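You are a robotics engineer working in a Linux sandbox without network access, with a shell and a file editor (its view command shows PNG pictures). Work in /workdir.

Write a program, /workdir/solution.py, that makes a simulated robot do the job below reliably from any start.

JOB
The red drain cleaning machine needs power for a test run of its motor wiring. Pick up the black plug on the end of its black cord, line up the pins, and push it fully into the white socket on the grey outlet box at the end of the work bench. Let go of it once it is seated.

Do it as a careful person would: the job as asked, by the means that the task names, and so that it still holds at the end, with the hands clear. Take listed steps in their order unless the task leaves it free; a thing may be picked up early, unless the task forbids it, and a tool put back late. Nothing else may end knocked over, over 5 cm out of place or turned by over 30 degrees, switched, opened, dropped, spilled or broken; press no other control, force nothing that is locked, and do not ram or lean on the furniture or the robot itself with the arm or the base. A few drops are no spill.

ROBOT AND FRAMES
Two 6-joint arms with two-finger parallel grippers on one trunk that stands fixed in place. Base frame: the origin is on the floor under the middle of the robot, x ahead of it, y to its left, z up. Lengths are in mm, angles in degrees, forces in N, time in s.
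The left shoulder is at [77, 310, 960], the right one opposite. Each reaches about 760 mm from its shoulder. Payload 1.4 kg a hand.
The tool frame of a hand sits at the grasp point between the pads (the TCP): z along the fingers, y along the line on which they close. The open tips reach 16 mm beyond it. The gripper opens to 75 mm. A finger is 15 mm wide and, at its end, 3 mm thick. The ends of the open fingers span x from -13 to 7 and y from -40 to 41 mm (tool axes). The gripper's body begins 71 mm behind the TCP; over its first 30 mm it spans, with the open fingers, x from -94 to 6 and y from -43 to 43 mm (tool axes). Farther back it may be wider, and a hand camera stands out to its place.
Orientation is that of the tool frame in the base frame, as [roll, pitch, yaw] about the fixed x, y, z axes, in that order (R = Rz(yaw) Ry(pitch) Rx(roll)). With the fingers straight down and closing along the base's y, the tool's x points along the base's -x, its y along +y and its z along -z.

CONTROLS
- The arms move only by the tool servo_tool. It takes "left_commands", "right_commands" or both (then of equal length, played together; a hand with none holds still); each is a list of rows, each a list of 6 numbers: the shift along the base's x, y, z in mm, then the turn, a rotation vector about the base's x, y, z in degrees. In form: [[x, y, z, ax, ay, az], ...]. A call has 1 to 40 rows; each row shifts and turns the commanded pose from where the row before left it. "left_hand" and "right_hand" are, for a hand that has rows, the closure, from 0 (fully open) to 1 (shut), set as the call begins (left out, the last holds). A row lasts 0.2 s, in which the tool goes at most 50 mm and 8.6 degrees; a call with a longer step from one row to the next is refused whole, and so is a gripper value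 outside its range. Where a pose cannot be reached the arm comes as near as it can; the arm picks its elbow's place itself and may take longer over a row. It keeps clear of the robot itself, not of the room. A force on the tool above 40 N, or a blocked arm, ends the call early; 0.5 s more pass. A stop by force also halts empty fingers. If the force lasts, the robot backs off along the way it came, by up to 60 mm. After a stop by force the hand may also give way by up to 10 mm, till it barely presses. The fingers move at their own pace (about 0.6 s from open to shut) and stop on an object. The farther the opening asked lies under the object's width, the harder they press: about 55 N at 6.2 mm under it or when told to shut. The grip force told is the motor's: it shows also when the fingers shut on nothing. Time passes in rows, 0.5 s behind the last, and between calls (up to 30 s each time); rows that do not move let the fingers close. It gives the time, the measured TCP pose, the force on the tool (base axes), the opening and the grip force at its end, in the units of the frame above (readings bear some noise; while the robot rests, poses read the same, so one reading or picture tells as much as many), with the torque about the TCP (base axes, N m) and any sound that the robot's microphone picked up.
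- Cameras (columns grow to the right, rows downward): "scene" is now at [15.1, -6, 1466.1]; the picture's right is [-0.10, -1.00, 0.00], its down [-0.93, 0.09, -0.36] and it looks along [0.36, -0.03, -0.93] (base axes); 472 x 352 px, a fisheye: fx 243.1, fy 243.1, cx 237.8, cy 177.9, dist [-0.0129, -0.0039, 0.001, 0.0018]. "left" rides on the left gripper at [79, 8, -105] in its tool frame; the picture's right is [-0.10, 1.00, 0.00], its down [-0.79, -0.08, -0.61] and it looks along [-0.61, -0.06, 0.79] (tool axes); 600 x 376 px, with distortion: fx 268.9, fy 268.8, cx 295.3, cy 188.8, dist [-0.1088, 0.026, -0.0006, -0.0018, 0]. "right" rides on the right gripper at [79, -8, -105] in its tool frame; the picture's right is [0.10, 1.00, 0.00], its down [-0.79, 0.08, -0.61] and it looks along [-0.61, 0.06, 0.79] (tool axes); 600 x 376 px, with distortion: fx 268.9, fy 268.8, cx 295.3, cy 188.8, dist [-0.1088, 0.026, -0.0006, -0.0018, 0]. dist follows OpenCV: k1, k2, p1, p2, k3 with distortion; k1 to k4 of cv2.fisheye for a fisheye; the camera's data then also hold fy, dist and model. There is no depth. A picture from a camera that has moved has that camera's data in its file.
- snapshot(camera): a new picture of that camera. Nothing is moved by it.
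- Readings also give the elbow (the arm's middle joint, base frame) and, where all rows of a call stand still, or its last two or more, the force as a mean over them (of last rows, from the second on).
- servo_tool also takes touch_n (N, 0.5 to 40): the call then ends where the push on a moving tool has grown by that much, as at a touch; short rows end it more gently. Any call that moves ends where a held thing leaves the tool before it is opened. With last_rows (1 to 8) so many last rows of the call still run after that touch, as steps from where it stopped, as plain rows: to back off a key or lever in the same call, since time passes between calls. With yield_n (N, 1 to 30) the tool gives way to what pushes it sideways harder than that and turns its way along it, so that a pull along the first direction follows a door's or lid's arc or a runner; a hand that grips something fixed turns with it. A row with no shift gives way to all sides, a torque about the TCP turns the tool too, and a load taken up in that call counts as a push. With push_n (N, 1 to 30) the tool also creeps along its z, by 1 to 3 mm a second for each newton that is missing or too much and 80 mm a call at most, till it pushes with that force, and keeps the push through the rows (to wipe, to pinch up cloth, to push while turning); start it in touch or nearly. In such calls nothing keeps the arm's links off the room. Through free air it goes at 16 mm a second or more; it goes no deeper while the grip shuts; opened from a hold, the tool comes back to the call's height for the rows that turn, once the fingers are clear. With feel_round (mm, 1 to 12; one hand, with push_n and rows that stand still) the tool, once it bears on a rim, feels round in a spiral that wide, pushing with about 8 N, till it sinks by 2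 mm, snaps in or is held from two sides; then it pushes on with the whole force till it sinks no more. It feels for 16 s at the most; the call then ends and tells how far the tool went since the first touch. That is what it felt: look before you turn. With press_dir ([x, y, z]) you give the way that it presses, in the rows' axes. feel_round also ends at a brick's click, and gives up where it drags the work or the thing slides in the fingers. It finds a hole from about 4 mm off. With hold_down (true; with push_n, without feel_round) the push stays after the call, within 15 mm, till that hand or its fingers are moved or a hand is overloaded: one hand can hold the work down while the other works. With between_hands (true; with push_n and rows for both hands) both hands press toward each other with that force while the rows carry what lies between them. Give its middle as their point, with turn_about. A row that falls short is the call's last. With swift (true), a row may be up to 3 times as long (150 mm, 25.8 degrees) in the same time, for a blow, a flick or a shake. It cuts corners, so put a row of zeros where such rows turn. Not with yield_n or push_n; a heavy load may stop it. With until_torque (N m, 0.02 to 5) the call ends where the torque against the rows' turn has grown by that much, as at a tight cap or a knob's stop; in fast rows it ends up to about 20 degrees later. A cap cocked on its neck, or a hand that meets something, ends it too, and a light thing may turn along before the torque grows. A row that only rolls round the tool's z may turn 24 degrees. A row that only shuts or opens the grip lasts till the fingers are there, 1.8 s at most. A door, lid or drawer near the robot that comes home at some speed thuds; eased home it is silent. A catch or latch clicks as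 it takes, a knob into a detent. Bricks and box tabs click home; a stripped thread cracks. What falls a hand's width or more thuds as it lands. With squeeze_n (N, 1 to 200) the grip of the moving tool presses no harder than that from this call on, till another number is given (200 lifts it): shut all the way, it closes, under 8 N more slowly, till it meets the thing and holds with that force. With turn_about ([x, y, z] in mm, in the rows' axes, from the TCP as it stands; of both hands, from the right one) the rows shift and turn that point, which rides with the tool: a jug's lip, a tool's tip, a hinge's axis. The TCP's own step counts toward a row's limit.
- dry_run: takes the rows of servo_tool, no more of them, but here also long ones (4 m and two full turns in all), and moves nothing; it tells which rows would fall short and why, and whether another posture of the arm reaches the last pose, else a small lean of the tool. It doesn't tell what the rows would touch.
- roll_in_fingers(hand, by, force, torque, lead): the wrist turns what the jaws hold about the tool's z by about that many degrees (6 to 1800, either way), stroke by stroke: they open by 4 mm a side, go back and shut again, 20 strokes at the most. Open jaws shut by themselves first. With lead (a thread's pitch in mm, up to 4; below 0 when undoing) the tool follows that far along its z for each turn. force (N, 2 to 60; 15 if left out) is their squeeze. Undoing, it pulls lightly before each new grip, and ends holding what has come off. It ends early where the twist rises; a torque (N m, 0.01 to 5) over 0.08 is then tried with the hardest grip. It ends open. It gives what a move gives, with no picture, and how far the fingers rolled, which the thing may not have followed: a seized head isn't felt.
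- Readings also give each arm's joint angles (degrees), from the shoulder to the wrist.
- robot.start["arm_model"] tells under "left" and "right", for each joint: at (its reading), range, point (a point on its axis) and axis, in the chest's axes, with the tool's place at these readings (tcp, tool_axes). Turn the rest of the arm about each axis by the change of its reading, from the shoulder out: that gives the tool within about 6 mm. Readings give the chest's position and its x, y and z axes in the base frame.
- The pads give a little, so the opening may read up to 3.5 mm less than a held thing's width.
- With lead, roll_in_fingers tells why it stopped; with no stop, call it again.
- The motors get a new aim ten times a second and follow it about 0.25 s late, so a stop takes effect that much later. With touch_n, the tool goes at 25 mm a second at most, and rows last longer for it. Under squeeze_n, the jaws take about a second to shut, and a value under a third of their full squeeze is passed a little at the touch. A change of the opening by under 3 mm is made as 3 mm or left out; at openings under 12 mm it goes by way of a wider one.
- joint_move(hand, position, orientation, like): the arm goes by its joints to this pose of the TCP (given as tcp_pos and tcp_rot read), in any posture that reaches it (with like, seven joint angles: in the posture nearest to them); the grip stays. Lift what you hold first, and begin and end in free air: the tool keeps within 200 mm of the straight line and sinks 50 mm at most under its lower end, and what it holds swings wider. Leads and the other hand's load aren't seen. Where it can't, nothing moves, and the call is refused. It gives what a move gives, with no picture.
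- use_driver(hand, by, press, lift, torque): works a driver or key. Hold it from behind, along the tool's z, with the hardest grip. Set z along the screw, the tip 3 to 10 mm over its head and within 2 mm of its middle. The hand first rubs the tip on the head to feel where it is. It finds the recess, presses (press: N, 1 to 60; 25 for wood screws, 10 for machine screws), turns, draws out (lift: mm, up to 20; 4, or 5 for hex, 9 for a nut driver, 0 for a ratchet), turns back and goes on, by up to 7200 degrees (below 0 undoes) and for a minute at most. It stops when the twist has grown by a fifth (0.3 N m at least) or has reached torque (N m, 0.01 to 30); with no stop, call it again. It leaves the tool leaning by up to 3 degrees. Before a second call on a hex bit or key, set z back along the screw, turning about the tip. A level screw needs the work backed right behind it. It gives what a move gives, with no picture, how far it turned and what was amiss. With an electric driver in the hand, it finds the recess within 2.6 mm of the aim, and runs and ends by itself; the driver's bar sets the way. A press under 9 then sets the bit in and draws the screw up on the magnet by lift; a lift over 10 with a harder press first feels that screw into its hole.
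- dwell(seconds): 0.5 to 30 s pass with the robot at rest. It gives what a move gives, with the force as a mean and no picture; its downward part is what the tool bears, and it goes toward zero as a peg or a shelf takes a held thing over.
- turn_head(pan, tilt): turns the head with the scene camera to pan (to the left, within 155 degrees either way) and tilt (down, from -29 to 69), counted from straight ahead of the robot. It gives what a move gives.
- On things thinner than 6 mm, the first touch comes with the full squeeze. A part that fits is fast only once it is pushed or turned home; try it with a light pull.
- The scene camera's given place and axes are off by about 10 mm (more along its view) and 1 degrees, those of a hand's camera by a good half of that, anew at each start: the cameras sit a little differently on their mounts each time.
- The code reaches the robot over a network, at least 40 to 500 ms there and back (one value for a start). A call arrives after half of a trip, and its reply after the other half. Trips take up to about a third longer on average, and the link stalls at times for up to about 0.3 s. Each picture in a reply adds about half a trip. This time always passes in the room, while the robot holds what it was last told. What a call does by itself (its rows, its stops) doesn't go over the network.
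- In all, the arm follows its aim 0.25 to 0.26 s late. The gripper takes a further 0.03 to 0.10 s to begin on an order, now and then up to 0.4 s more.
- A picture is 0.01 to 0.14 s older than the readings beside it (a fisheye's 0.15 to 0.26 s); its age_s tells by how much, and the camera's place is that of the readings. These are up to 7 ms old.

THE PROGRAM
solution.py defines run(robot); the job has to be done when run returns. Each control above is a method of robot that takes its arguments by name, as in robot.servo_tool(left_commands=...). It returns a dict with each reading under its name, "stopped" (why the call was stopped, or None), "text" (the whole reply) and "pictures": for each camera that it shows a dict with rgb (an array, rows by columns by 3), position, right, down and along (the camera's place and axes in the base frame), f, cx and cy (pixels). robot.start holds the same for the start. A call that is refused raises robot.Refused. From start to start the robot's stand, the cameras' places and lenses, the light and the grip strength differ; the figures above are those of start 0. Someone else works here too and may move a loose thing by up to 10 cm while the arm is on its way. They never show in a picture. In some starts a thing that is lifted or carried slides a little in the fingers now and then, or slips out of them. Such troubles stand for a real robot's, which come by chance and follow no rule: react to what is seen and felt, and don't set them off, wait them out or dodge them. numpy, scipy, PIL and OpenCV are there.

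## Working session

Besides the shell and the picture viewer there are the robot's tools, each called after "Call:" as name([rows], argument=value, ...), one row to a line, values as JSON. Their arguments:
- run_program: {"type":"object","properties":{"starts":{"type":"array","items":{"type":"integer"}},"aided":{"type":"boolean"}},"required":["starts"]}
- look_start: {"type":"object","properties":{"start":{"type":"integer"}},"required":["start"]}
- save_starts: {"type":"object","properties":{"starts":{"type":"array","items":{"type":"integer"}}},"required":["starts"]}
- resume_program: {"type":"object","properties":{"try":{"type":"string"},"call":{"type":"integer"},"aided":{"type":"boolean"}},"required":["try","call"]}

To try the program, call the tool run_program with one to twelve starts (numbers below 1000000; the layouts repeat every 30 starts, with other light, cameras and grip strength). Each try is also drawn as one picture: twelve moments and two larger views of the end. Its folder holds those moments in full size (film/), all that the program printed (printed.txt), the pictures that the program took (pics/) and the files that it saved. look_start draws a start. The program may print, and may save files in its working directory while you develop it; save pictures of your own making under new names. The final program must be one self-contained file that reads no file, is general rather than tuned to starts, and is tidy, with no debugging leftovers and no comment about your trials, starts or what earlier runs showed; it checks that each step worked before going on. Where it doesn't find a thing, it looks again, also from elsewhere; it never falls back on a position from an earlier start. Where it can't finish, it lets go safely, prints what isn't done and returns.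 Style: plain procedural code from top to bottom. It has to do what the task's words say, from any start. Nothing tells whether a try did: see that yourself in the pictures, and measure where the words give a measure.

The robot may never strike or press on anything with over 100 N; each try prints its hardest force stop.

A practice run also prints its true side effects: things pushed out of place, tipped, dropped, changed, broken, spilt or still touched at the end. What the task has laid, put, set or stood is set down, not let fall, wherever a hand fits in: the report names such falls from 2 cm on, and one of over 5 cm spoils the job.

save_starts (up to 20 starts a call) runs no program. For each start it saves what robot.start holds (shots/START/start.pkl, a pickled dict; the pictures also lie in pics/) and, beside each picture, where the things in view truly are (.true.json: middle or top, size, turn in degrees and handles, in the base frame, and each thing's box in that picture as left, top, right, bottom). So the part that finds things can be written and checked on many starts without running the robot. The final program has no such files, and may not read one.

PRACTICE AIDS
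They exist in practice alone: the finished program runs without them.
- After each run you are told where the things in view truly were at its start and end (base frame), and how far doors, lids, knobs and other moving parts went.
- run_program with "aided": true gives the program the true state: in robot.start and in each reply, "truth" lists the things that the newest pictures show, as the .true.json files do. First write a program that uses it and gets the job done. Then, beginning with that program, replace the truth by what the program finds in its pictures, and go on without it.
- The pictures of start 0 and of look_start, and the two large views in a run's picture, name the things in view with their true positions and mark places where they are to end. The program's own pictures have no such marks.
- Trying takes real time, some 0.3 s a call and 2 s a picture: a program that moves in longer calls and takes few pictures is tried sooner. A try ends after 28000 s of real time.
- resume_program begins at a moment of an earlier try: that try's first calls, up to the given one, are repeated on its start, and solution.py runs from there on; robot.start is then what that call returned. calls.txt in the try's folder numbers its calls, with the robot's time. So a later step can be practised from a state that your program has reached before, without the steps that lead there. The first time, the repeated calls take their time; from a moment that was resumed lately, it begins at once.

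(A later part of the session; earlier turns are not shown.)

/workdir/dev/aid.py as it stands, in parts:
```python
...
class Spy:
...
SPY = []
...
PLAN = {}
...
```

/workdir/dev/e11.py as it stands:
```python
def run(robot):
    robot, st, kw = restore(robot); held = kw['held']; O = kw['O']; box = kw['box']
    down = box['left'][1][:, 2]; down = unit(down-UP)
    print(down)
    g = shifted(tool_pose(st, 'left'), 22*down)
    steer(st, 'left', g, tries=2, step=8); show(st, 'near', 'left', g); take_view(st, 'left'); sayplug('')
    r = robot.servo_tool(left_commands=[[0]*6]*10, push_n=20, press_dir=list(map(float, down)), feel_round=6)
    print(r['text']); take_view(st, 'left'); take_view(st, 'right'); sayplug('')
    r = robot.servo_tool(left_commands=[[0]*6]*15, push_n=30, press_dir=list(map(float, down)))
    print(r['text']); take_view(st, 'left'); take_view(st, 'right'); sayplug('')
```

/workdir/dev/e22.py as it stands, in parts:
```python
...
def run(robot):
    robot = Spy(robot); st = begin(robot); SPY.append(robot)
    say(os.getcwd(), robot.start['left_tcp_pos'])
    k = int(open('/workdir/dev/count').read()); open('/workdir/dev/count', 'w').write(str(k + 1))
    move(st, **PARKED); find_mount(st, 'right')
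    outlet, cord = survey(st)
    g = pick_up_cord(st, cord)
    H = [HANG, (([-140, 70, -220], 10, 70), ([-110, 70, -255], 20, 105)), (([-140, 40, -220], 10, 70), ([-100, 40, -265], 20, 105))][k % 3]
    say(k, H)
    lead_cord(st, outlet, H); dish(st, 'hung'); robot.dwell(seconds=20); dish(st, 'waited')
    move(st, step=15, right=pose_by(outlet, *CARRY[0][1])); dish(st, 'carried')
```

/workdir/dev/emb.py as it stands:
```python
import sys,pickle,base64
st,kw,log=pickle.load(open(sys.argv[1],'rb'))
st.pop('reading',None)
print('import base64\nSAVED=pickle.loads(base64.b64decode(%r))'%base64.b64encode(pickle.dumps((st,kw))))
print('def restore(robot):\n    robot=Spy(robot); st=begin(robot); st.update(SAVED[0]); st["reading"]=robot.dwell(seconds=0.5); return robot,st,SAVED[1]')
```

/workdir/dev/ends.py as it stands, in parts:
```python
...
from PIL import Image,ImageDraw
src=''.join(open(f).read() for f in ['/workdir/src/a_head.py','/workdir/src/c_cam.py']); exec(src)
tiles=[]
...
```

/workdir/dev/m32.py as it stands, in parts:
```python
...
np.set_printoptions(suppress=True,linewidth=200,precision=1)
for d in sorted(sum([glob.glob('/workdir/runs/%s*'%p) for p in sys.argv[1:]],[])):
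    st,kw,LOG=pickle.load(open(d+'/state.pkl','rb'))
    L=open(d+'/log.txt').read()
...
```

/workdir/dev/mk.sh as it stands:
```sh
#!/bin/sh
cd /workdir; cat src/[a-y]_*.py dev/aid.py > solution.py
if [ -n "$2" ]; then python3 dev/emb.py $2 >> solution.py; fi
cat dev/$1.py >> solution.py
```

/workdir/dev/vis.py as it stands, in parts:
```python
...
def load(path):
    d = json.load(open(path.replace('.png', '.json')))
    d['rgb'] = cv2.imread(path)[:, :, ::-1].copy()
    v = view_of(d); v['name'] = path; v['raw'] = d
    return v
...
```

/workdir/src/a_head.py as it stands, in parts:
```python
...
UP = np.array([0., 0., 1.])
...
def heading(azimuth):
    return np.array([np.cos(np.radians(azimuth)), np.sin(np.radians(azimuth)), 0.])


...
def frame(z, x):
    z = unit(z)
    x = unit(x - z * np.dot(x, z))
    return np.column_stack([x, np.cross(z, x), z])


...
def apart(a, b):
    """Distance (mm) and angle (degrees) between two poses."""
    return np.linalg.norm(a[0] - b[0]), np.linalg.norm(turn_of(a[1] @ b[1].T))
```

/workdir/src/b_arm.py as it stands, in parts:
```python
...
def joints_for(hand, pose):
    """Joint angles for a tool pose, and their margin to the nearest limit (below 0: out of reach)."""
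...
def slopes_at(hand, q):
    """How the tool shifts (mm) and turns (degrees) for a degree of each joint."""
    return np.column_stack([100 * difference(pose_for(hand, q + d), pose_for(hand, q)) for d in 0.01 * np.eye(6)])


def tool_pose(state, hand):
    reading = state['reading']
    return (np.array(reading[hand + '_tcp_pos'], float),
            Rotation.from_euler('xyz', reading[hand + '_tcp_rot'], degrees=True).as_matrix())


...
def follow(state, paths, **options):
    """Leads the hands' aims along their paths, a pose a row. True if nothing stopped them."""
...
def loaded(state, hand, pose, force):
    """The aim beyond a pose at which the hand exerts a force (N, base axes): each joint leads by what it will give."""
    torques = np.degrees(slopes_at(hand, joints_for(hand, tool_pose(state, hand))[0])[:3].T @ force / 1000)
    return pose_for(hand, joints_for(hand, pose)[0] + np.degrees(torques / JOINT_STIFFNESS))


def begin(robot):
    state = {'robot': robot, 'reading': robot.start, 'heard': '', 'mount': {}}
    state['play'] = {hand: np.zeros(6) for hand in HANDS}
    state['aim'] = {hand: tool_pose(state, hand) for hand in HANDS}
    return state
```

Call:
resume_program(try="044_start214", call=87, aided=true)

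```text
start 214: the program ran to its end; ended at 119 s after 3 calls; force stops 0; side effects: mains plug is still touched; mains cord is still touched; picture: runs/045_start214/film.png
truly, at the start (base frame, mm): machine plug middle [641.0, 82.0, 772.0], turned 135.0 degrees; bench outlet middle [585.0, -129.0, 806.0], turned -135.0 degrees; outlet test button middle [605.0, -149.0, 808.0], slid to -0.0 (shut 0.0, open 2.0); outlet reset button middle [616.0, -161.0, 808.0], slid to -0.0 (shut 0.0, open 2.0)
truly, at the end (base frame, mm): machine plug middle [586.0, -129.0, 836.0], turned -135.0 degrees; bench outlet middle [585.0, -129.0, 806.0], turned -135.0 degrees; outlet test button middle [605.0, -149.0, 808.0], slid to -0.0 (shut 0.0, open 2.0); outlet reset button middle [616.0, -161.0, 808.0], slid to -0.0 (shut 0.0, open 2.0); new motor pulley middle [785.0, -226.0, 835.0], turned to 0.0 degrees (shut 0.0, open 360.0); new motor box cover middle [801.0, -52.0, 862.0], turned -135.0 degrees; new motor direction switch middle [830.0, -73.0, 909.0], turned to -0.0 degrees (shut -24.0, open 24.0); new motor middle [865.0, -121.0, 838.0], turned -135.0 degrees; machine cord middle [794.0, 92.0, 903.0]; spanner middle [973.0, 11.0, 764.0], turned -51.0 degrees
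truly, parts that move: outlet test button slides from 0 (shut) to 2 (open) mm: -0 at the start, -0 to -0 on the way, -0 at the end; outlet reset button slides from 0 (shut) to 2 (open) mm: -0 at the start, -0 to -0 on the way, -0 at the end; new motor pulley turns from 0 (shut) to 360 (open) degrees: 0 at the start, 0 to 0 on the way, 0 at the end; new motor direction switch turns from -24 (shut) to 24 (open) degrees: -0 at the start, -0 to -0 on the way, -0 at the end
3 lead 40 dp [0.5 0.4 2. ] dq [ 0.   0.1 -0.3  0.7 -0.1  0.1] F [-1.1  6.9 -6.2] T [ 0.04  0.31 -0.1 ] None 
6 lead 80 dp [1.5 0.2 3.9] dq [ 0.1  0.3 -0.9  1.8  0.   0.1] F [ -0.8  10.1 -10.6] T [ 0.07  0.17 -0.15] None 
9 lead 120 dp [-1.8 -0.7  0. ] dq [-0.2  0.2 -0.7  0.9  0.2  1.4] F [ 0.7  3.8 -1.4] T [ 0.06  0.18 -0.14] None stopped in row 4 (left hand): the arm was blo
```

```bash
cd /workdir; cat > dev/e23.py <<'E'
def run(robot):
    PLAN.clear()
    robot = Spy(robot); SPY.append(robot)
    state = begin(robot); rest = state['aim']['left']; B = frame(-UP, heading(225)); base = tool_pose(state, 'left'); q0 = joints_for('left', base)[0]
    print('q', np.round(q0, 1))
    last = 0; rows = []
    for f in (0, 2, 4, 6, 7):
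        path = [loaded(state, 'left', rest, -x * UP) for x in (f, f, f)]; last = f
        follow(state, {'left': path}); r = state['reading']
        q = joints_for('left', tool_pose(state, 'left'))[0]; S = slopes_at('left', q)
        tau = -(np.degrees(S[:3].T @ r['left_wrist_force'] / 1000) + S[3:].T @ r['left_wrist_torque'])
        lead = joints_for('left', path[-1])[0] - q
        rows.append((np.radians(lead), tau))
        print(f, 'lead %.0f' % apart(path[-1], rest)[0], np.round(lead[1:4], 1), 'tau', np.round(tau[1:4], 2), 'dp', np.round(B.T @ (tool_pose(state, 'left')[0] - base[0]), 1), 'F', np.round(B.T @ r['left_wrist_force'], 1), r.get('heard'), (r['stopped'] or '')[:45])
        if r['stopped'] or r.get('heard'): break
    a = np.array(rows[1:4])
    print('k', [round(np.polyfit(a[:, 0, j], a[:, 1, j], 1)[0], 1) for j in (1, 2, 3)])
E
sh dev/mk.sh e23; grep -h " down " runs/043_start12[456]/log.txt runs/043_start112/log.txt | cut -c1-40
```

```text
#65 down pos [-316.8,-515.1,-830.4] rot 
#63 down pos [-266.7,-413.5,-831.7] rot 
#66 down pos [-271.5,-463.2,-831.5] rot 
#66 down pos [-311.8,-461.8,-842.5] rot 
```

Call:
resume_program(try="044_start214", call=87)

```text
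start 214: the program ran to its end; ended at 121 s after 5 calls; force stops 0; side effects: mains plug is still touched; mains cord is still touched; picture: runs/046_start214/film.png
truly, at the start (base frame, mm): machine plug middle [641.0, 82.0, 772.0], turned 135.0 degrees; bench outlet middle [585.0, -129.0, 806.0], turned -135.0 degrees; outlet test button middle [605.0, -149.0, 808.0], slid to -0.0 (shut 0.0, open 2.0); outlet reset button middle [616.0, -161.0, 808.0], slid to -0.0 (shut 0.0, open 2.0)
truly, at the end (base frame, mm): machine plug middle [585.0, -129.0, 835.0], turned -135.0 degrees; bench outlet middle [585.0, -129.0, 806.0], turned -135.0 degrees; outlet test button middle [605.0, -149.0, 808.0], slid to -0.0 (shut 0.0, open 2.0); outlet reset button middle [616.0, -161.0, 808.0], slid to -0.0 (shut 0.0, open 2.0); new motor pulley middle [785.0, -226.0, 835.0], turned to 0.0 degrees (shut 0.0, open 360.0); new motor cord locknut middle [780.0, -106.0, 859.0], turned to 0.0 degrees (shut 0.0, open 3.0); new motor box cover middle [801.0, -52.0, 862.0], turned -135.0 degrees; new motor direction switch middle [830.0, -73.0, 909.0], turned to -0.0 degrees (shut -24.0, open 24.0); new motor hose barb middle [836.0, -27.0, 801.0], turned to -0.0 degrees (shut 0.0, open 3.0); new motor middle [865.0, -121.0, 838.0], turned -135.0 degrees; machine cord middle [792.0, 93.0, 904.0]; spanner middle [973.0, 11.0, 764.0], turned -51.0 degrees
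truly, parts that move: outlet test button slides from 0 (shut) to 2 (open) mm: -0 at the start, -0 to -0 on the way, -0 at the end; outlet reset button slides from 0 (shut) to 2 (open) mm: -0 at the start, -0 to -0 on the way, -0 at the end; new motor pulley turns from 0 (shut) to 360 (open) degrees: 0 at the start, 0 to 0 on the way, 0 at the end; new motor cord locknut turns from 0 (shut) to 3 (open) degrees: 0 at the start, 0 to 0 on the way, 0 at the end; new motor direction switch turns from -24 (shut) to 24 (open) degrees: -0 at the start, -0 to -0 on the way, -0 at the end; new motor hose barb turns from 0 (shut) to 3 (open) degrees: -0 at the start, -0 to -0 on the way, -0 at the end
q [ 38.4  64.5  71.6 -30.   83.4  -3.1]
0 lead 0 [-0.  0.  0.] tau [0.85 0.16 0.18] dp [0. 0. 0.] F [-2.4  3.  -1.6] None 
2 lead 27 [0.9 0.7 2.3] tau [2.99 1.53 0.83] dp [0.6 0.3 1.1] F [-1.5  2.8 -4.9] None 
4 lead 54 [1.8 1.4 4.4] tau [3.69 2.14 1.1 ] dp [1.2 0.5 2.3] F [-1.8  1.6 -5.8] None 
6 lead 80 [2.7 1.8 7. ] tau [4.47 2.22 1.18] dp [1.3 1.1 3.4] F [-0.8  4.2 -7.5] None 
7 lead 93 [3.1 2.5 7.7] tau [5.87 2.39 1.31] dp [1.8 0.8 4.2] F [ -1.6   8.8 -10.5] None 
k [np.float64(46.4), np.float64(34.6), np.float64(4.2)]
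```

```bash
cd /workdir; cat > dev/m33.py <<'E'
import pickle,numpy as np,glob,re,sys
src=''.join(open('/workdir/src/'+n).read() for n in ('a_head.py','b_arm.py')); exec(src)
np.set_printoptions(suppress=True,linewidth=200,precision=1)
B=frame(-UP,heading(225)); out=[]
for d in sorted(sum([glob.glob('/workdir/runs/%s*'%p) for p in sys.argv[1:]],[])):
    st,kw,LOG=pickle.load(open(d+'/state.pkl','rb'))
    for m in re.finditer(r'#(\d+) pushed',open(d+'/log.txt').read()):
        i=int(m.group(1))-1; n,k,r=LOG[i]; p=LOG[i-1][2]
        q=p['left_joint angles']; c=np.cumsum(np.array(k['left_commands']),axis=0); j=np.linalg.norm(c[:,:3],axis=1).argmax(); c=c[j]
        R=Rotation.from_euler('xyz',p['left_tcp_rot'],degrees=True).as_matrix()
        dp=B.T@(np.array(r['left_tcp_pos'])-p['left_tcp_pos'])
        out.append((np.linalg.norm(c[:3]),'%s lead %.0f ang %.0f lean %.0f J2 %.0f dp %s %s %s'%(d.split('/')[-1].replace('_start',':'),np.linalg.norm(c[:3]),np.linalg.norm(c[3:]),np.degrees(np.arccos(-R[2,2])),q[1],str(dp).replace('  ',' '),'' if r.get('heard') else 'NOSNAP',(r['stopped'] or '')[11:17])))
out.sort()
for k,(a,l) in enumerate(out):
    if a>232 or 'NOSNAP' in l or 'row' in l or k%8==0 or float(l.split('lean ')[1].split()[0])>71: print(l)
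print(len(out))
E
python3 dev/m33.py 038 039 041 042 043 044; cat runs/045_start214/printed.txt | tail -1 | cut -c150-; python3 - <<'E'
import pickle
st,kw,LOG=pickle.load(open('/workdir/runs/044_start214/state.pkl','rb'))
print(LOG[87][2]['text'][:900])
E
```

```text
044:215 lead 220 ang 38 lean 64 J2 44 dp [0.1 0.5 0.9]  
039:43 lead 229 ang 40 lean 72 J2 43 dp [ 0.1 -0.  1.4]  
044:211 lead 229 ang 40 lean 73 J2 42 dp [-0.3 0.  1.3]  
043:127 lead 232 ang 38 lean 62 J2 56 dp [ 0.4 -0.2 1.7]  
041:201 lead 234 ang 39 lean 66 J2 52 dp [0.1 0.3 1.4]  
039:41 lead 236 ang 39 lean 65 J2 53 dp [0.1 0.1 1.1]  
041:110 lead 237 ang 40 lean 67 J2 52 dp [ 0.4 -0.4 1.8]  
042:113 lead 237 ang 40 lean 67 J2 50 dp [0.1 0.6 1.5]  
041:203 lead 237 ang 40 lean 67 J2 50 dp [ 1.6 -0.7 0.1]  
042:112 lead 238 ang 40 lean 66 J2 52 dp [ 0.1 -0.2 1.9]  
042:118 lead 238 ang 39 lean 66 J2 53 dp [0.1 0.4 1.1]  
043:36 lead 238 ang 39 lean 65 J2 52 dp [0.1 0.6 1.3]  
038:33 lead 238 ang 39 lean 65 J2 54 dp [-0.2 0.4 2.1]  
044:212 lead 239 ang 40 lean 67 J2 50 dp [0.2 0.8 1.1]  
044:216 lead 240 ang 40 lean 66 J2 52 dp [ 0.1 -0.6 1.6]  
043:126 lead 240 ang 40 lean 67 J2 53 dp [0.1 0.6 1.6]  
038:28 lead 240 ang 40 lean 67 J2 52 dp [0.4 0.1 1.6]  
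042:117 lead 240 ang 40 lean 67 J2 51 dp [ 1.1 -0.  1.1]  
042:116 lead 240 ang 40 lean 68 J2 52 dp [ 0.6 -0.1 1.7]  
041:207 lead 240 ang 40 lean 68 J2 51 dp [ 0.1 -0.4 1.9]  
038:15 lead 241 ang 40 lean 68 J2 51 dp [ 0.7 -0.  1.1]  
039:44 lead 241 ang 40 lean 68 J2 52 dp [0.2 0.1 1.3]  
038:25 lead 241 ang 40 lean 67 J2 53 dp [-0. -0.7 1.3]  
038:32 lead 241 ang 40 lean 69 J2 50 dp [ 0.1 -0.1 1. ]  
042:114 lead 241 ang 40 lean 68 J2 54 dp [-0.4 0.5 1.6]  
039:36 lead 242 ang 40 lean 68 J2 53 dp [ 0.1 -0.5 1.9]  
042:119 lead 242 ang 40 lean 69 J2 52 dp [-0.2 0.5 1.3]  
038:26 lead 242 ang 40 lean 68 J2 52 dp [-0.  0.6 1.5]  
041:205 lead 242 ang 40 lean 68 J2 52 dp [0.1 0.2 2.6]  
043:112 lead 242 ang 40 lean 69 J2 52 dp [ 0.3 -0.3 1.3]  
038:27 lead 242 ang 40 lean 68 J2 50 dp [ 0.2 -0.8 1.6]  
038:27 lead 243 ang 40 lean 66 J2 53 dp [-0.4 -1.1 -0.1]  
041:200 lead 243 ang 40 lean 70 J2 53 dp [0.5 0.4 1.5]  
041:206 lead 243 ang 41 lean 70 J2 51 dp [0.5 0.2 1.3]  
039:27 lead 244 ang 41 lean 69 J2 51 dp [0.4 0.3 1.3]  
041:202 lead 244 ang 41 lean 71 J2 52 dp [-0.1 -0.7 2.1]  
042:115 lead 245 ang 41 lean 71 J2 53 dp [ 0.5 -0.4 1.3]  
043:27 lead 245 ang 41 lean 70 J2 51 dp [0. 0. 1.2]  
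039:37 lead 248 ang 41 lean 71 J2 56 dp [-0.1 0.  2. ]  
038:36 lead 250 ang 42 lean 75 J2 54 dp [-0.1 0.1 -0.1] NOSNAP 
039:40 lead 251 ang 42 lean 77 J2 50 dp [ 0.1 -0.1 2. ]  
043:124 lead 252 ang 40 lean 64 J2 65 dp [-1.2 0.2 2.7]  row 11
038:36 lead 253 ang 42 lean 76 J2 55 dp [-0.6 -0.1 1.3]  
044:210 lead 255 ang 41 lean 66 J2 62 dp [-1.3 0.5 2. ]  row 11
038:34 lead 256 ang 40 lean 65 J2 65 dp [-1.9 -0.1 2.6]  row 10
043:128 lead 258 ang 41 lean 69 J2 60 dp [ 0.7 -0.1 1.5]  
043:42 lead 259 ang 42 lean 70 J2 61 dp [-0.1 0.4 1.3]  
039:38 lead 260 ang 42 lean 70 J2 60 dp [-0.2 0.5 0.8]  
039:42 lead 262 ang 42 lean 72 J2 60 dp [0.2 0.2 0.9]  
038:30 lead 263 ang 42 lean 72 J2 62 dp [ 0.1 -0.2 1.1]  
044:214 lead 265 ang 42 lean 70 J2 64 dp [-4.  2.  2.9] NOSNAP row 11
042:120 lead 269 ang 43 lean 75 J2 62 dp [-0.3 0.4 1.7]  
044:214 lead 270 ang 43 lean 74 J2 64 dp [-0.6 -0.2 2.9]  row 8 
044:214 lead 272 ang 43 lean 74 J2 64 dp [-0.7 0.1 1.8] NOSNAP row 9 
044:214 lead 275 ang 43 lean 75 J2 65 dp [-1.1 0.6 0.9] NOSNAP row 9 
044:214 lead 277 ang 43 lean 77 J2 64 dp [-4.5 1.8 3.6] NOSNAP row 10
66
 was blo
clock: 116.8
left_tcp_pos: [590.2, -140.5, 827.9]
left_tcp_rot: [176.5, 74.9, 131.6]
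left_wrist_force: [-12.1, 10.8, 10.2]
left_wrist_torque: [0.45, 0.71, 0.04]
left_opening: 29.3
left_finger_force: 51.4
left_joint angles: [38.4, 64.8, 0.0, 72.4, -32.0, 83.9, -2.6]
left_elbow: [263.0, 139.0, 1071.9]
right_tcp_pos: [637.5, -249.7, 897.2]
right_tcp_rot: [-161.1, 43.2, -125.0]
right_wrist_force: [0.0, -1.5, -0.2]
right_wrist_torque: [0.13, -0.08, 0.07]
right_opening: 7.9
right_finger_force: 52.2
right_joint angles: [2.2, 41.5, 0.0, 76.4, 18.7, 71.4, -37.7]
right_elbow: [254.9, -291.9, 1158.0]
left joints allow a turn about the tool's z of: [110.0, -120.0]
chest position: [0.3, -0.1, 960.0]
chest axes: [[1.0, 0.0, -0.0002], [0.0, 1.0, 0.0001], [0.0002, -0.0001, 1.0]]
head pan, tilt: [0.0, 52.0]
stops so far: 2
stopped in row 9 (left hand): the arm was blocked; the commanded pose is now the m
```

View /workdir/runs/046_start214/film.png

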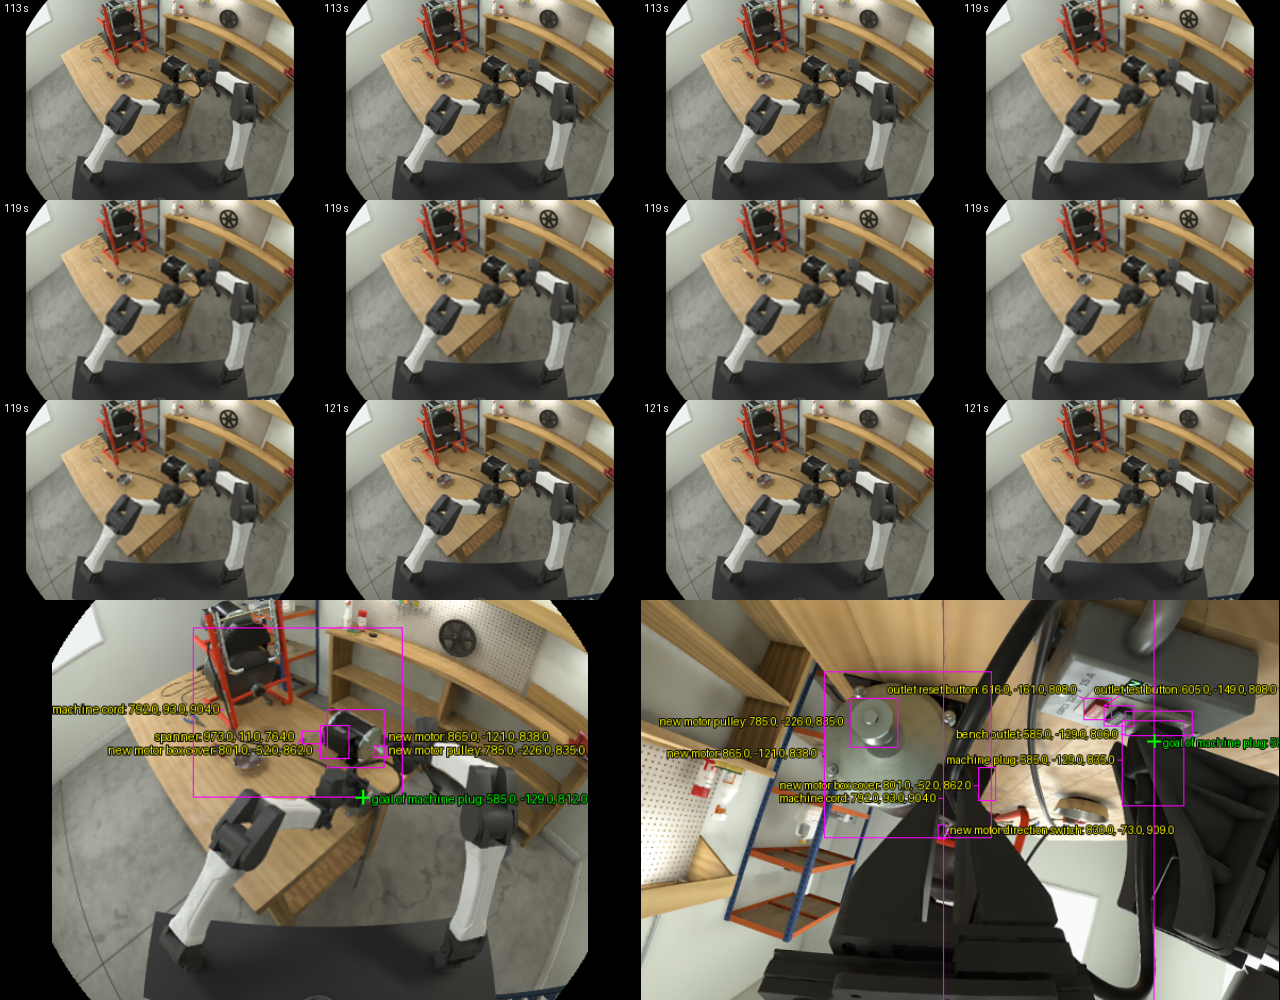

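```bash
cd /workdir; cat > dev/e23.py <<'E'
def run(robot):
    PLAN.clear()
    robot = Spy(robot); SPY.append(robot)
    state = begin(robot); rest = state['aim']['left']; B = frame(-UP, heading(225)); base = tool_pose(state, 'left'); q0 = joints_for('left', base)[0]
    print('q', np.round(q0, 1))
    last = 0
    for f in (0, 3, 6, 9, 12, 15, 18, 21):
        path = [loaded(state, 'left', rest, -x * UP) for x in ((last + f) / 2, f, f, f)]; last = f
        follow(state, {'left': path}); r = state['reading']
        q = joints_for('left', tool_pose(state, 'left'))[0]; S = slopes_at('left', q)
        tau = -(np.degrees(S[:3].T @ r['left_wrist_force'] / 1000) + S[3:].T @ r['left_wrist_torque'])
        lead = joints_for('left', path[-1])[0] - q
        print(f, np.round(lead[1:4], 1), 'tau', np.round(tau[1:4], 1), 'dp', np.round(B.T @ (tool_pose(state, 'left')[0] - base[0]), 1), 'F', np.round(B.T @ r['left_wrist_force'], 1), r.get('heard') or '', (r['stopped'] or '')[:45])
        if r['stopped']: break
E
sh dev/mk.sh e23
```

```text
(no output)
```

Call:
resume_program(try="043_start112", call=66)

```text
start 112: the program ran to its end; ended at 121 s after 4 calls; force stops 0; side effects: mains plug is still touched; mains cord is still touched; picture: runs/047_start112/film.png
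truly, at the start (base frame, mm): machine plug middle [605.0, 117.0, 772.0], turned 135.0 degrees; bench outlet middle [549.0, -94.0, 806.0], turned -135.0 degrees; outlet test button middle [569.0, -114.0, 808.0], slid to -0.0 (shut 0.0, open 2.0); outlet reset button middle [581.0, -125.0, 808.0], slid to -0.0 (shut 0.0, open 2.0)
truly, at the end (base frame, mm): machine plug middle [551.0, -94.0, 836.0], turned -134.0 degrees; bench outlet middle [549.0, -94.0, 806.0], turned -135.0 degrees; outlet test button middle [569.0, -114.0, 808.0], slid to -0.0 (shut 0.0, open 2.0); outlet reset button middle [581.0, -125.0, 808.0], slid to -0.0 (shut 0.0, open 2.0); new motor pulley middle [750.0, -191.0, 835.0], turned to 0.0 degrees (shut 0.0, open 360.0); new motor cord locknut middle [745.0, -71.0, 859.0], turned to 0.0 degrees (shut 0.0, open 3.0); new motor box cover middle [766.0, -17.0, 862.0], turned -135.0 degrees; new motor middle [829.0, -86.0, 838.0], turned -135.0 degrees; machine cord middle [752.0, 132.0, 918.0]; spanner middle [937.0, 46.0, 764.0], turned -51.0 degrees
truly, parts that move: outlet test button slides from 0 (shut) to 2 (open) mm: -0 at the start, -0 to -0 on the way, -0 at the end; outlet reset button slides from 0 (shut) to 2 (open) mm: -0 at the start, -0 to -0 on the way, -0 at the end; new motor pulley turns from 0 (shut) to 360 (open) degrees: 0 at the start, 0 to 0 on the way, 0 at the end; new motor cord locknut turns from 0 (shut) to 3 (open) degrees: 0 at the start, 0 to 0 on the way, 0 at the end
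q [ 38.7  51.5  90.  -30.3  84.1  -5.6]
0 [-0.  0. -0.] tau [1.8 1.2 0.7] dp [-0.1 -0.1  0. ] F [-2.4  0.8 -2.8]  
3 [1.2 0.9 3.6] tau [3.6 1.3 0.8] dp [0.2 0.2 1.5] F [-2.9  5.9 -6.7]  
6 [2.4 2.  6.5] tau [5.6 2.1 1.3] dp [0.8 0.8 3.1] F [ -1.7   8.5 -10.5]  
9 [3.9 3.3 9.8] tau [1.  0.1 0.1] dp [-2.8 -0.9 -0.7] F [-0.2  2.6 -2. ]  stopped in row 4 (left hand): the arm was blo
```

Call:
resume_program(try="043_start124", call=65)

```text
start 124: the program ran to its end; ended at 91 s after 4 calls; force stops 0; side effects: mains plug is still touched; mains cord is still touched; picture: runs/048_start124/film.png
truly, at the start (base frame, mm): machine plug middle [641.0, 82.0, 772.0], turned 135.0 degrees; bench outlet middle [585.0, -129.0, 806.0], turned -135.0 degrees; outlet test button middle [605.0, -149.0, 808.0], slid to -0.0 (shut 0.0, open 2.0); outlet reset button middle [616.0, -160.0, 808.0], slid to -0.0 (shut 0.0, open 2.0)
truly, at the end (base frame, mm): machine plug middle [586.0, -130.0, 836.0], turned -135.0 degrees; bench outlet middle [585.0, -129.0, 806.0], turned -135.0 degrees; outlet test button middle [605.0, -149.0, 808.0], slid to -0.0 (shut 0.0, open 2.0); outlet reset button middle [616.0, -160.0, 808.0], slid to -0.0 (shut 0.0, open 2.0); new motor pulley middle [785.0, -226.0, 835.0], turned to 0.0 degrees (shut 0.0, open 360.0); new motor box cover middle [801.0, -52.0, 862.0], turned -135.0 degrees; new motor direction switch middle [830.0, -73.0, 909.0], turned to -0.0 degrees (shut -24.0, open 24.0); new motor middle [865.0, -121.0, 838.0], turned -135.0 degrees; machine cord middle [797.0, 88.0, 903.0]; spanner middle [973.0, 11.0, 764.0], turned -51.0 degrees
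truly, parts that move: outlet test button slides from 0 (shut) to 2 (open) mm: -0 at the start, -0 to -0 on the way, -0 at the end; outlet reset button slides from 0 (shut) to 2 (open) mm: -0 at the start, -0 to -0 on the way, -0 at the end; new motor pulley turns from 0 (shut) to 360 (open) degrees: 0 at the start, 0 to 0 on the way, 0 at the end; new motor direction switch turns from -24 (shut) to 24 (open) degrees: -0 at the start, -0 to -0 on the way, -0 at the end
q [ 38.1  64.9  61.4 -10.3  81.7  -4.7]
0 [0. 0. 0.] tau [1.7 1.1 0.6] dp [0. 0. 0.] F [-2.4  0.1 -2.2]  
3 [1.4 0.7 3.5] tau [4.1 2.7 1.3] dp [0.8 0.6 1.6] F [-2.8  0.8 -6. ]  
6 [2.8 1.4 7. ] tau [5.4 2.5 1. ] dp [1.4 1.1 3.4] F [-0.8  6.9 -9.2]  
9 [ 4.2  2.7 10.6] tau [0.8 0.1 0. ] dp [-2.1 -0.6 -0.2] F [-0.4  3.2 -1.5]  stopped in row 4 (left hand): the arm was blo
```

```bash
cd /workdir; ls; ls src dev | head -100; wc -l src/*; cat dev/full.sh; cat dev/final.py
```

```text
dev
pics
runs
shots
solution.py
src
start0
dev:
aid.py
base.py
bench.pkl
box.pkl
cam.py
coll.py
count
crop.py
e1.py
e10.py
e11.py
e12.py
e13.py
e14.py
e15.py
e16.py
e17.py
e18.py
e19.py
e2.py
e20.py
e21.py
e22.py
e23.py
e3.py
e4.py
e5.py
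e6.py
e7.py
e8.py
e9.py
emb.py
ends.py
final.py
full.sh
kin.py
l.sh
lg.py
lib.py
low.npy
m1.py
m10.py
m11.py
m12.py
m13.py
m14.py
m15.py
m16.py
m17.py
m18.py
m19.py
m2.py
m20.py
m21.py
m22.py
m23.py
m24.py
m25.py
m26.py
m27.py
m28.py
m29.py
m3.py
m30.py
m31.py
m32.py
m33.py
m4.py
m5.py
m6.py
m7.py
m8.py
m9.py
mk.sh
old
replay.py
s.py
s58.pkl
sheet.py
vik.py
vis.py

src:
a_head.py
b_arm.py
c_cam.py
d_shapes.py
e_find.py
f_cord.py
g_plug.py
h_socket.py
z_run.py
   72 src/a_head.py
  176 src/b_arm.py
  210 src/c_cam.py
   49 src/d_shapes.py
   99 src/e_find.py
  119 src/f_cord.py
  102 src/g_plug.py
  188 src/h_socket.py
   90 src/z_run.py
 1105 total
#!/bin/sh
cd /workdir; cat src/[a-y]_*.py dev/aid.py src/z_run.py > solution.py
import glob,re,ast
out=[]
for f in sorted(glob.glob('/workdir/src/[a-z]_*.py')):
    for l in open(f):
        if l.rstrip().endswith('# dev') or re.match(r'\s*(say|sayplug|tell)\(',l): continue
        out.append(l)
s=''.join(out).rstrip()+'\n'
ast.parse(s)
open('/workdir/solution.py','w').write(s)
print(len(s.split('\n')),'lines, longest',max(map(len,s.split('\n'))))
names=re.findall(r'^def (\w+)|^([A-Z_]+) =',s,re.M)
for n in [a or b for a,b in names]:
    if len(re.findall(r'\b%s\b'%n,s))<2: print('unused',n)
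```

```bash
cd /workdir; cat src/a_head.py src/b_arm.py
```

```text
"""Plug the drain cleaner's cord into the bench outlet.

The right hand lifts the cord so that the plug hangs free, the left hand takes the
plug from its ground side, lines it up with the socket by its camera and pushes it home.
"""
import cv2
import numpy as np
from scipy import ndimage
from scipy.spatial import ConvexHull
from scipy.spatial.transform import Rotation

HANDS = ('left', 'right')
UP = np.array([0., 0., 1.])


# ---------------------------------------------------------------- geometry
# A pose is a pair (position in mm, rotation matrix).

def unit(v):
    v = np.asarray(v, float)
    return v / np.linalg.norm(v, axis=-1, keepdims=True)


def heading(azimuth):
    return np.array([np.cos(np.radians(azimuth)), np.sin(np.radians(azimuth)), 0.])


def azimuth_of(v):
    return np.degrees(np.arctan2(v[1], v[0]))


def turned(vector):
    return Rotation.from_rotvec(np.asarray(vector, float), degrees=True).as_matrix()


def turn_of(R):
    return Rotation.from_matrix(R).as_rotvec(degrees=True)


def frame(z, x):
    z = unit(z)
    x = unit(x - z * np.dot(x, z))
    return np.column_stack([x, np.cross(z, x), z])


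def leaning(azimuth, lean):
    """Tool axes with the fingers leaning from straight down toward an azimuth."""
    s, c = np.sin(np.radians(lean)), np.cos(np.radians(lean))
    return frame(s * heading(azimuth) - c * UP, -c * heading(azimuth) - s * UP)


def chain(a, b):
    return a[0] + a[1] @ b[0], a[1] @ b[1]


def inverse(a):
    return -a[1].T @ a[0], a[1].T


def shifted(a, shift):
    return a[0] + shift, a[1]


def placed(a, points):
    return np.asarray(points, float) @ a[1].T + a[0]


def apart(a, b):
    """Distance (mm) and angle (degrees) between two poses."""
    return np.linalg.norm(a[0] - b[0]), np.linalg.norm(turn_of(a[1] @ b[1].T))


# ---------------------------------------------------------------- the arms

JOINT_RANGE = np.array([[-148, 173], [-88, 118], [2, 175], [-88, 88], [2, 178], [-118, 118]], float)
JOINT_PLAY = np.array([0.1, 0.85, 0.25, 0.1, 0.1, 0.15])    # degrees that friction holds a joint back
JOINT_STIFFNESS = np.array([80., 80., 80., 10., 10., 10.])    # N m a radian
SIDE = {'left': -1., 'right': 1.}
UPPER_ARM, FOREARM, FOREARM_BEND = 264., np.hypot(245, 60), np.degrees(np.arctan2(60, 245))


def shoulder(hand):
    return np.array([60., -300. * SIDE[hand], 960.])


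def joints_for(hand, pose):
    """Joint angles for a tool pose, and their margin to the nearest limit (below 0: out of reach)."""
    side, x, z = SIDE[hand], pose[1][:, 0], pose[1][:, 2]
    wrist = pose[0] - 44. * x - 166.3 * z - shoulder(hand)
    swing = azimuth_of(wrist)
    ahead, across = heading(swing), heading(swing + 90)
    link = unit(z - (z @ across) * across)
    x0 = np.cross(across, link)
    r, h = (wrist - 74 * link) @ ahead - 20, (wrist - 74 * link)[2]
    span = np.hypot(r, h)
    bend = np.arccos(np.clip((span ** 2 - UPPER_ARM ** 2 - FOREARM ** 2) / (2 * UPPER_ARM * FOREARM), -1, 1))
    lift = np.degrees(np.arctan2(r, h) - np.arctan2(FOREARM * np.sin(bend), UPPER_ARM + FOREARM * np.cos(bend)))
    elbow = np.degrees(bend) + FOREARM_BEND
    pitch = (np.degrees(np.arctan2(link @ ahead, link[2])) - lift - elbow + 180) % 360 - 180
    yaw = 90 - side * np.degrees(np.arcsin(np.clip(z @ across, -1, 1)))
    roll = side * np.degrees(np.arctan2(np.cross(x0, x) @ z, x0 @ x))
    q = np.array([side * swing, lift, elbow, pitch, yaw, roll])
    return q, min((q - JOINT_RANGE[:, 0]).min(), (JOINT_RANGE[:, 1] - q).min(), (UPPER_ARM + FOREARM - span) / 2)


def margin(hand, pose):
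    return joints_for(hand, pose)[1]


def pose_for(hand, q):
    side = SIDE[hand]
    ahead, across = heading(side * q[0]), heading(side * q[0] + 90)
    angles = np.radians([q[1], q[1] + q[2], q[1] + q[2] - 90, q[1] + q[2] + q[3]])
    links = np.outer(np.sin(angles), ahead) + np.outer(np.cos(angles), UP)
    wrist = shoulder(hand) + 20 * ahead + np.array([UPPER_ARM, 245, 60, 74]) @ links
    x0 = np.cross(across, links[3])
    z = turned(x0 * side * (q[4] - 90)) @ links[3]
    x = turned(z * side * q[5]) @ x0
    return wrist + 44 * x + 166.3 * z, frame(z, x)


def difference(a, b):
    return np.append(a[0] - b[0], turn_of(a[1] @ b[1].T))


def slopes_at(hand, q):
    """How the tool shifts (mm) and turns (degrees) for a degree of each joint."""
    return np.column_stack([100 * difference(pose_for(hand, q + d), pose_for(hand, q)) for d in 0.01 * np.eye(6)])


def tool_pose(state, hand):
    reading = state['reading']
    return (np.array(reading[hand + '_tcp_pos'], float),
            Rotation.from_euler('xyz', reading[hand + '_tcp_rot'], degrees=True).as_matrix())


def opening(state, hand):
    return state['reading'][hand + '_opening']


def between(hand, a, b, count):
    """Poses from a to b: on a straight line if the arm can follow one, else by its joints."""
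    parts = np.arange(1, count + 1) / count
    turn = turn_of(b[1] @ a[1].T)
    line = [(a[0] + t * (b[0] - a[0]), turned(t * turn) @ a[1]) for t in parts]
    if min(margin(hand, a), margin(hand, b)) < 0 or all(margin(hand, pose) > 0.5 for pose in line[:-1]):
        return line
    qa, qb = joints_for(hand, a)[0], joints_for(hand, b)[0]
    return [pose_for(hand, qa + t * (qb - qa)) for t in parts[:-1]] + [b]


def rows_along(start, path):
    return [[*map(float, b[0] - a[0]), *map(float, turn_of(b[1] @ a[1].T))] for a, b in zip([start] + path, path)]


def follow(state, paths, **options):
    """Leads the hands' aims along their paths, a pose a row. True if nothing stopped them."""
    rows = {hand + '_commands': rows_along(state['aim'][hand], path) for hand, path in paths.items()}
    try:
        state['reading'] = state['robot'].servo_tool(**rows, **options)
    except state['robot'].Refused:
        return False
    state['heard'] += state['reading'].get('heard') or ''
    for hand, path in paths.items():
        q = [joints_for(hand, pose)[0] for pose in [state['aim'][hand]] + path]
        for change in np.diff(q, axis=0):
            state['play'][hand] = np.clip(state['play'][hand] + change / JOINT_PLAY, -1, 1)
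        state['aim'][hand] = tool_pose(state, hand) if state['reading']['stopped'] else path[-1]
    return not state['reading']['stopped']


def move(state, step=35., rest=1, widths=None, **goals):
    """Moves one or both hands to their goals at `step` mm a row, setting the given openings."""
    options = {hand + '_hand': float(np.clip(1 - width / 75, 0, 1)) for hand, width in (widths or {}).items()}
    count = 1
    while True:
        paths = {hand: between(hand, state['aim'][hand], goal, count) for hand, goal in goals.items()}
        rows = np.array([rows_along(state['aim'][hand], path) for hand, path in paths.items()])
        excess = max(np.linalg.norm(rows[..., :3], axis=-1).max() / step,
                     np.linalg.norm(rows[..., 3:], axis=-1).max() / min(8., step / 3))
        if excess <= 1 or count > 150:
            break
        count = max(count + 1, int(count * excess))
    paths = {hand: path + [path[-1]] * rest for hand, path in paths.items()}
    return all(follow(state, {hand: path[i:i + 40] for hand, path in paths.items()}, **options)
               for i in range(0, count + rest, 40))


def set_opening(state, hand, width):
    move(state, rest=4, widths={hand: width}, **{hand: state['aim'][hand]})
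    return opening(state, hand)


def press_down(state, hand, force, rows, **options):
    """Lets a hand creep down for some rows, pressing with a force. How far it sank."""
    height = tool_pose(state, hand)[0][2]
    follow(state, {hand: [state['aim'][hand]] * rows}, push_n=force, press_dir=[0, 0, -1], **options)
    state['aim'][hand] = tool_pose(state, hand)
    return height - state['aim'][hand][0][2]


def touch_down(state, hand, force):
    """Lowers a hand till it sinks no more. False if it met nothing."""
    return any(press_down(state, hand, force, rows) < 2 for rows in (13, 6, 8, 8, 8, 8, 8))


def settle(state, hand):
    """Takes the pose at which a free hand has come to rest as the one that it was aimed at."""
    q = joints_for(hand, tool_pose(state, hand))[0]
    state['aim'][hand] = pose_for(hand, q + state['play'][hand] * JOINT_PLAY)


def steer(state, hand, goal, within=0.8, tries=5, step=20.):
    """Brings the measured tool pose to the goal, making up for the joints' friction and load.

    The second joint sticks most, so the others make up for a small error of it.
    """
    for _ in range(tries):
        now = tool_pose(state, hand)
        distance, angle = apart(now, goal)
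        if distance < within and angle < 0.5 + within:
            break
        q = joints_for(hand, now)[0]
        missing = joints_for(hand, goal)[0] - q
        if abs(missing[1]) < 0.4 and np.abs(missing).max() < 3:
            slopes = slopes_at(hand, q)
            slopes[:, 1] = 0
            missing = np.linalg.lstsq(slopes, difference(goal, now), rcond=1e-6)[0]
        slack = np.where(np.abs(missing) < 0.05, 0, np.sign(missing) - state['play'][hand]) * JOINT_PLAY
        aim = pose_for(hand, joints_for(hand, state['aim'][hand])[0] + missing + slack)
        if margin(hand, aim) < 0 or not move(state, step=step, **{hand: aim}):
            return False
    return True


def loaded(state, hand, pose, force):
    """The aim beyond a pose at which the hand exerts a force (N, base axes): each joint leads by what it will give."""
    torques = np.degrees(slopes_at(hand, joints_for(hand, tool_pose(state, hand))[0])[:3].T @ force / 1000)
    return pose_for(hand, joints_for(hand, pose)[0] + np.degrees(torques / JOINT_STIFFNESS))


def begin(robot):
    state = {'robot': robot, 'reading': robot.start, 'heard': '', 'mount': {}}
    state['play'] = {hand: np.zeros(6) for hand in HANDS}
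    state['aim'] = {hand: tool_pose(state, hand) for hand in HANDS}
    return state
```

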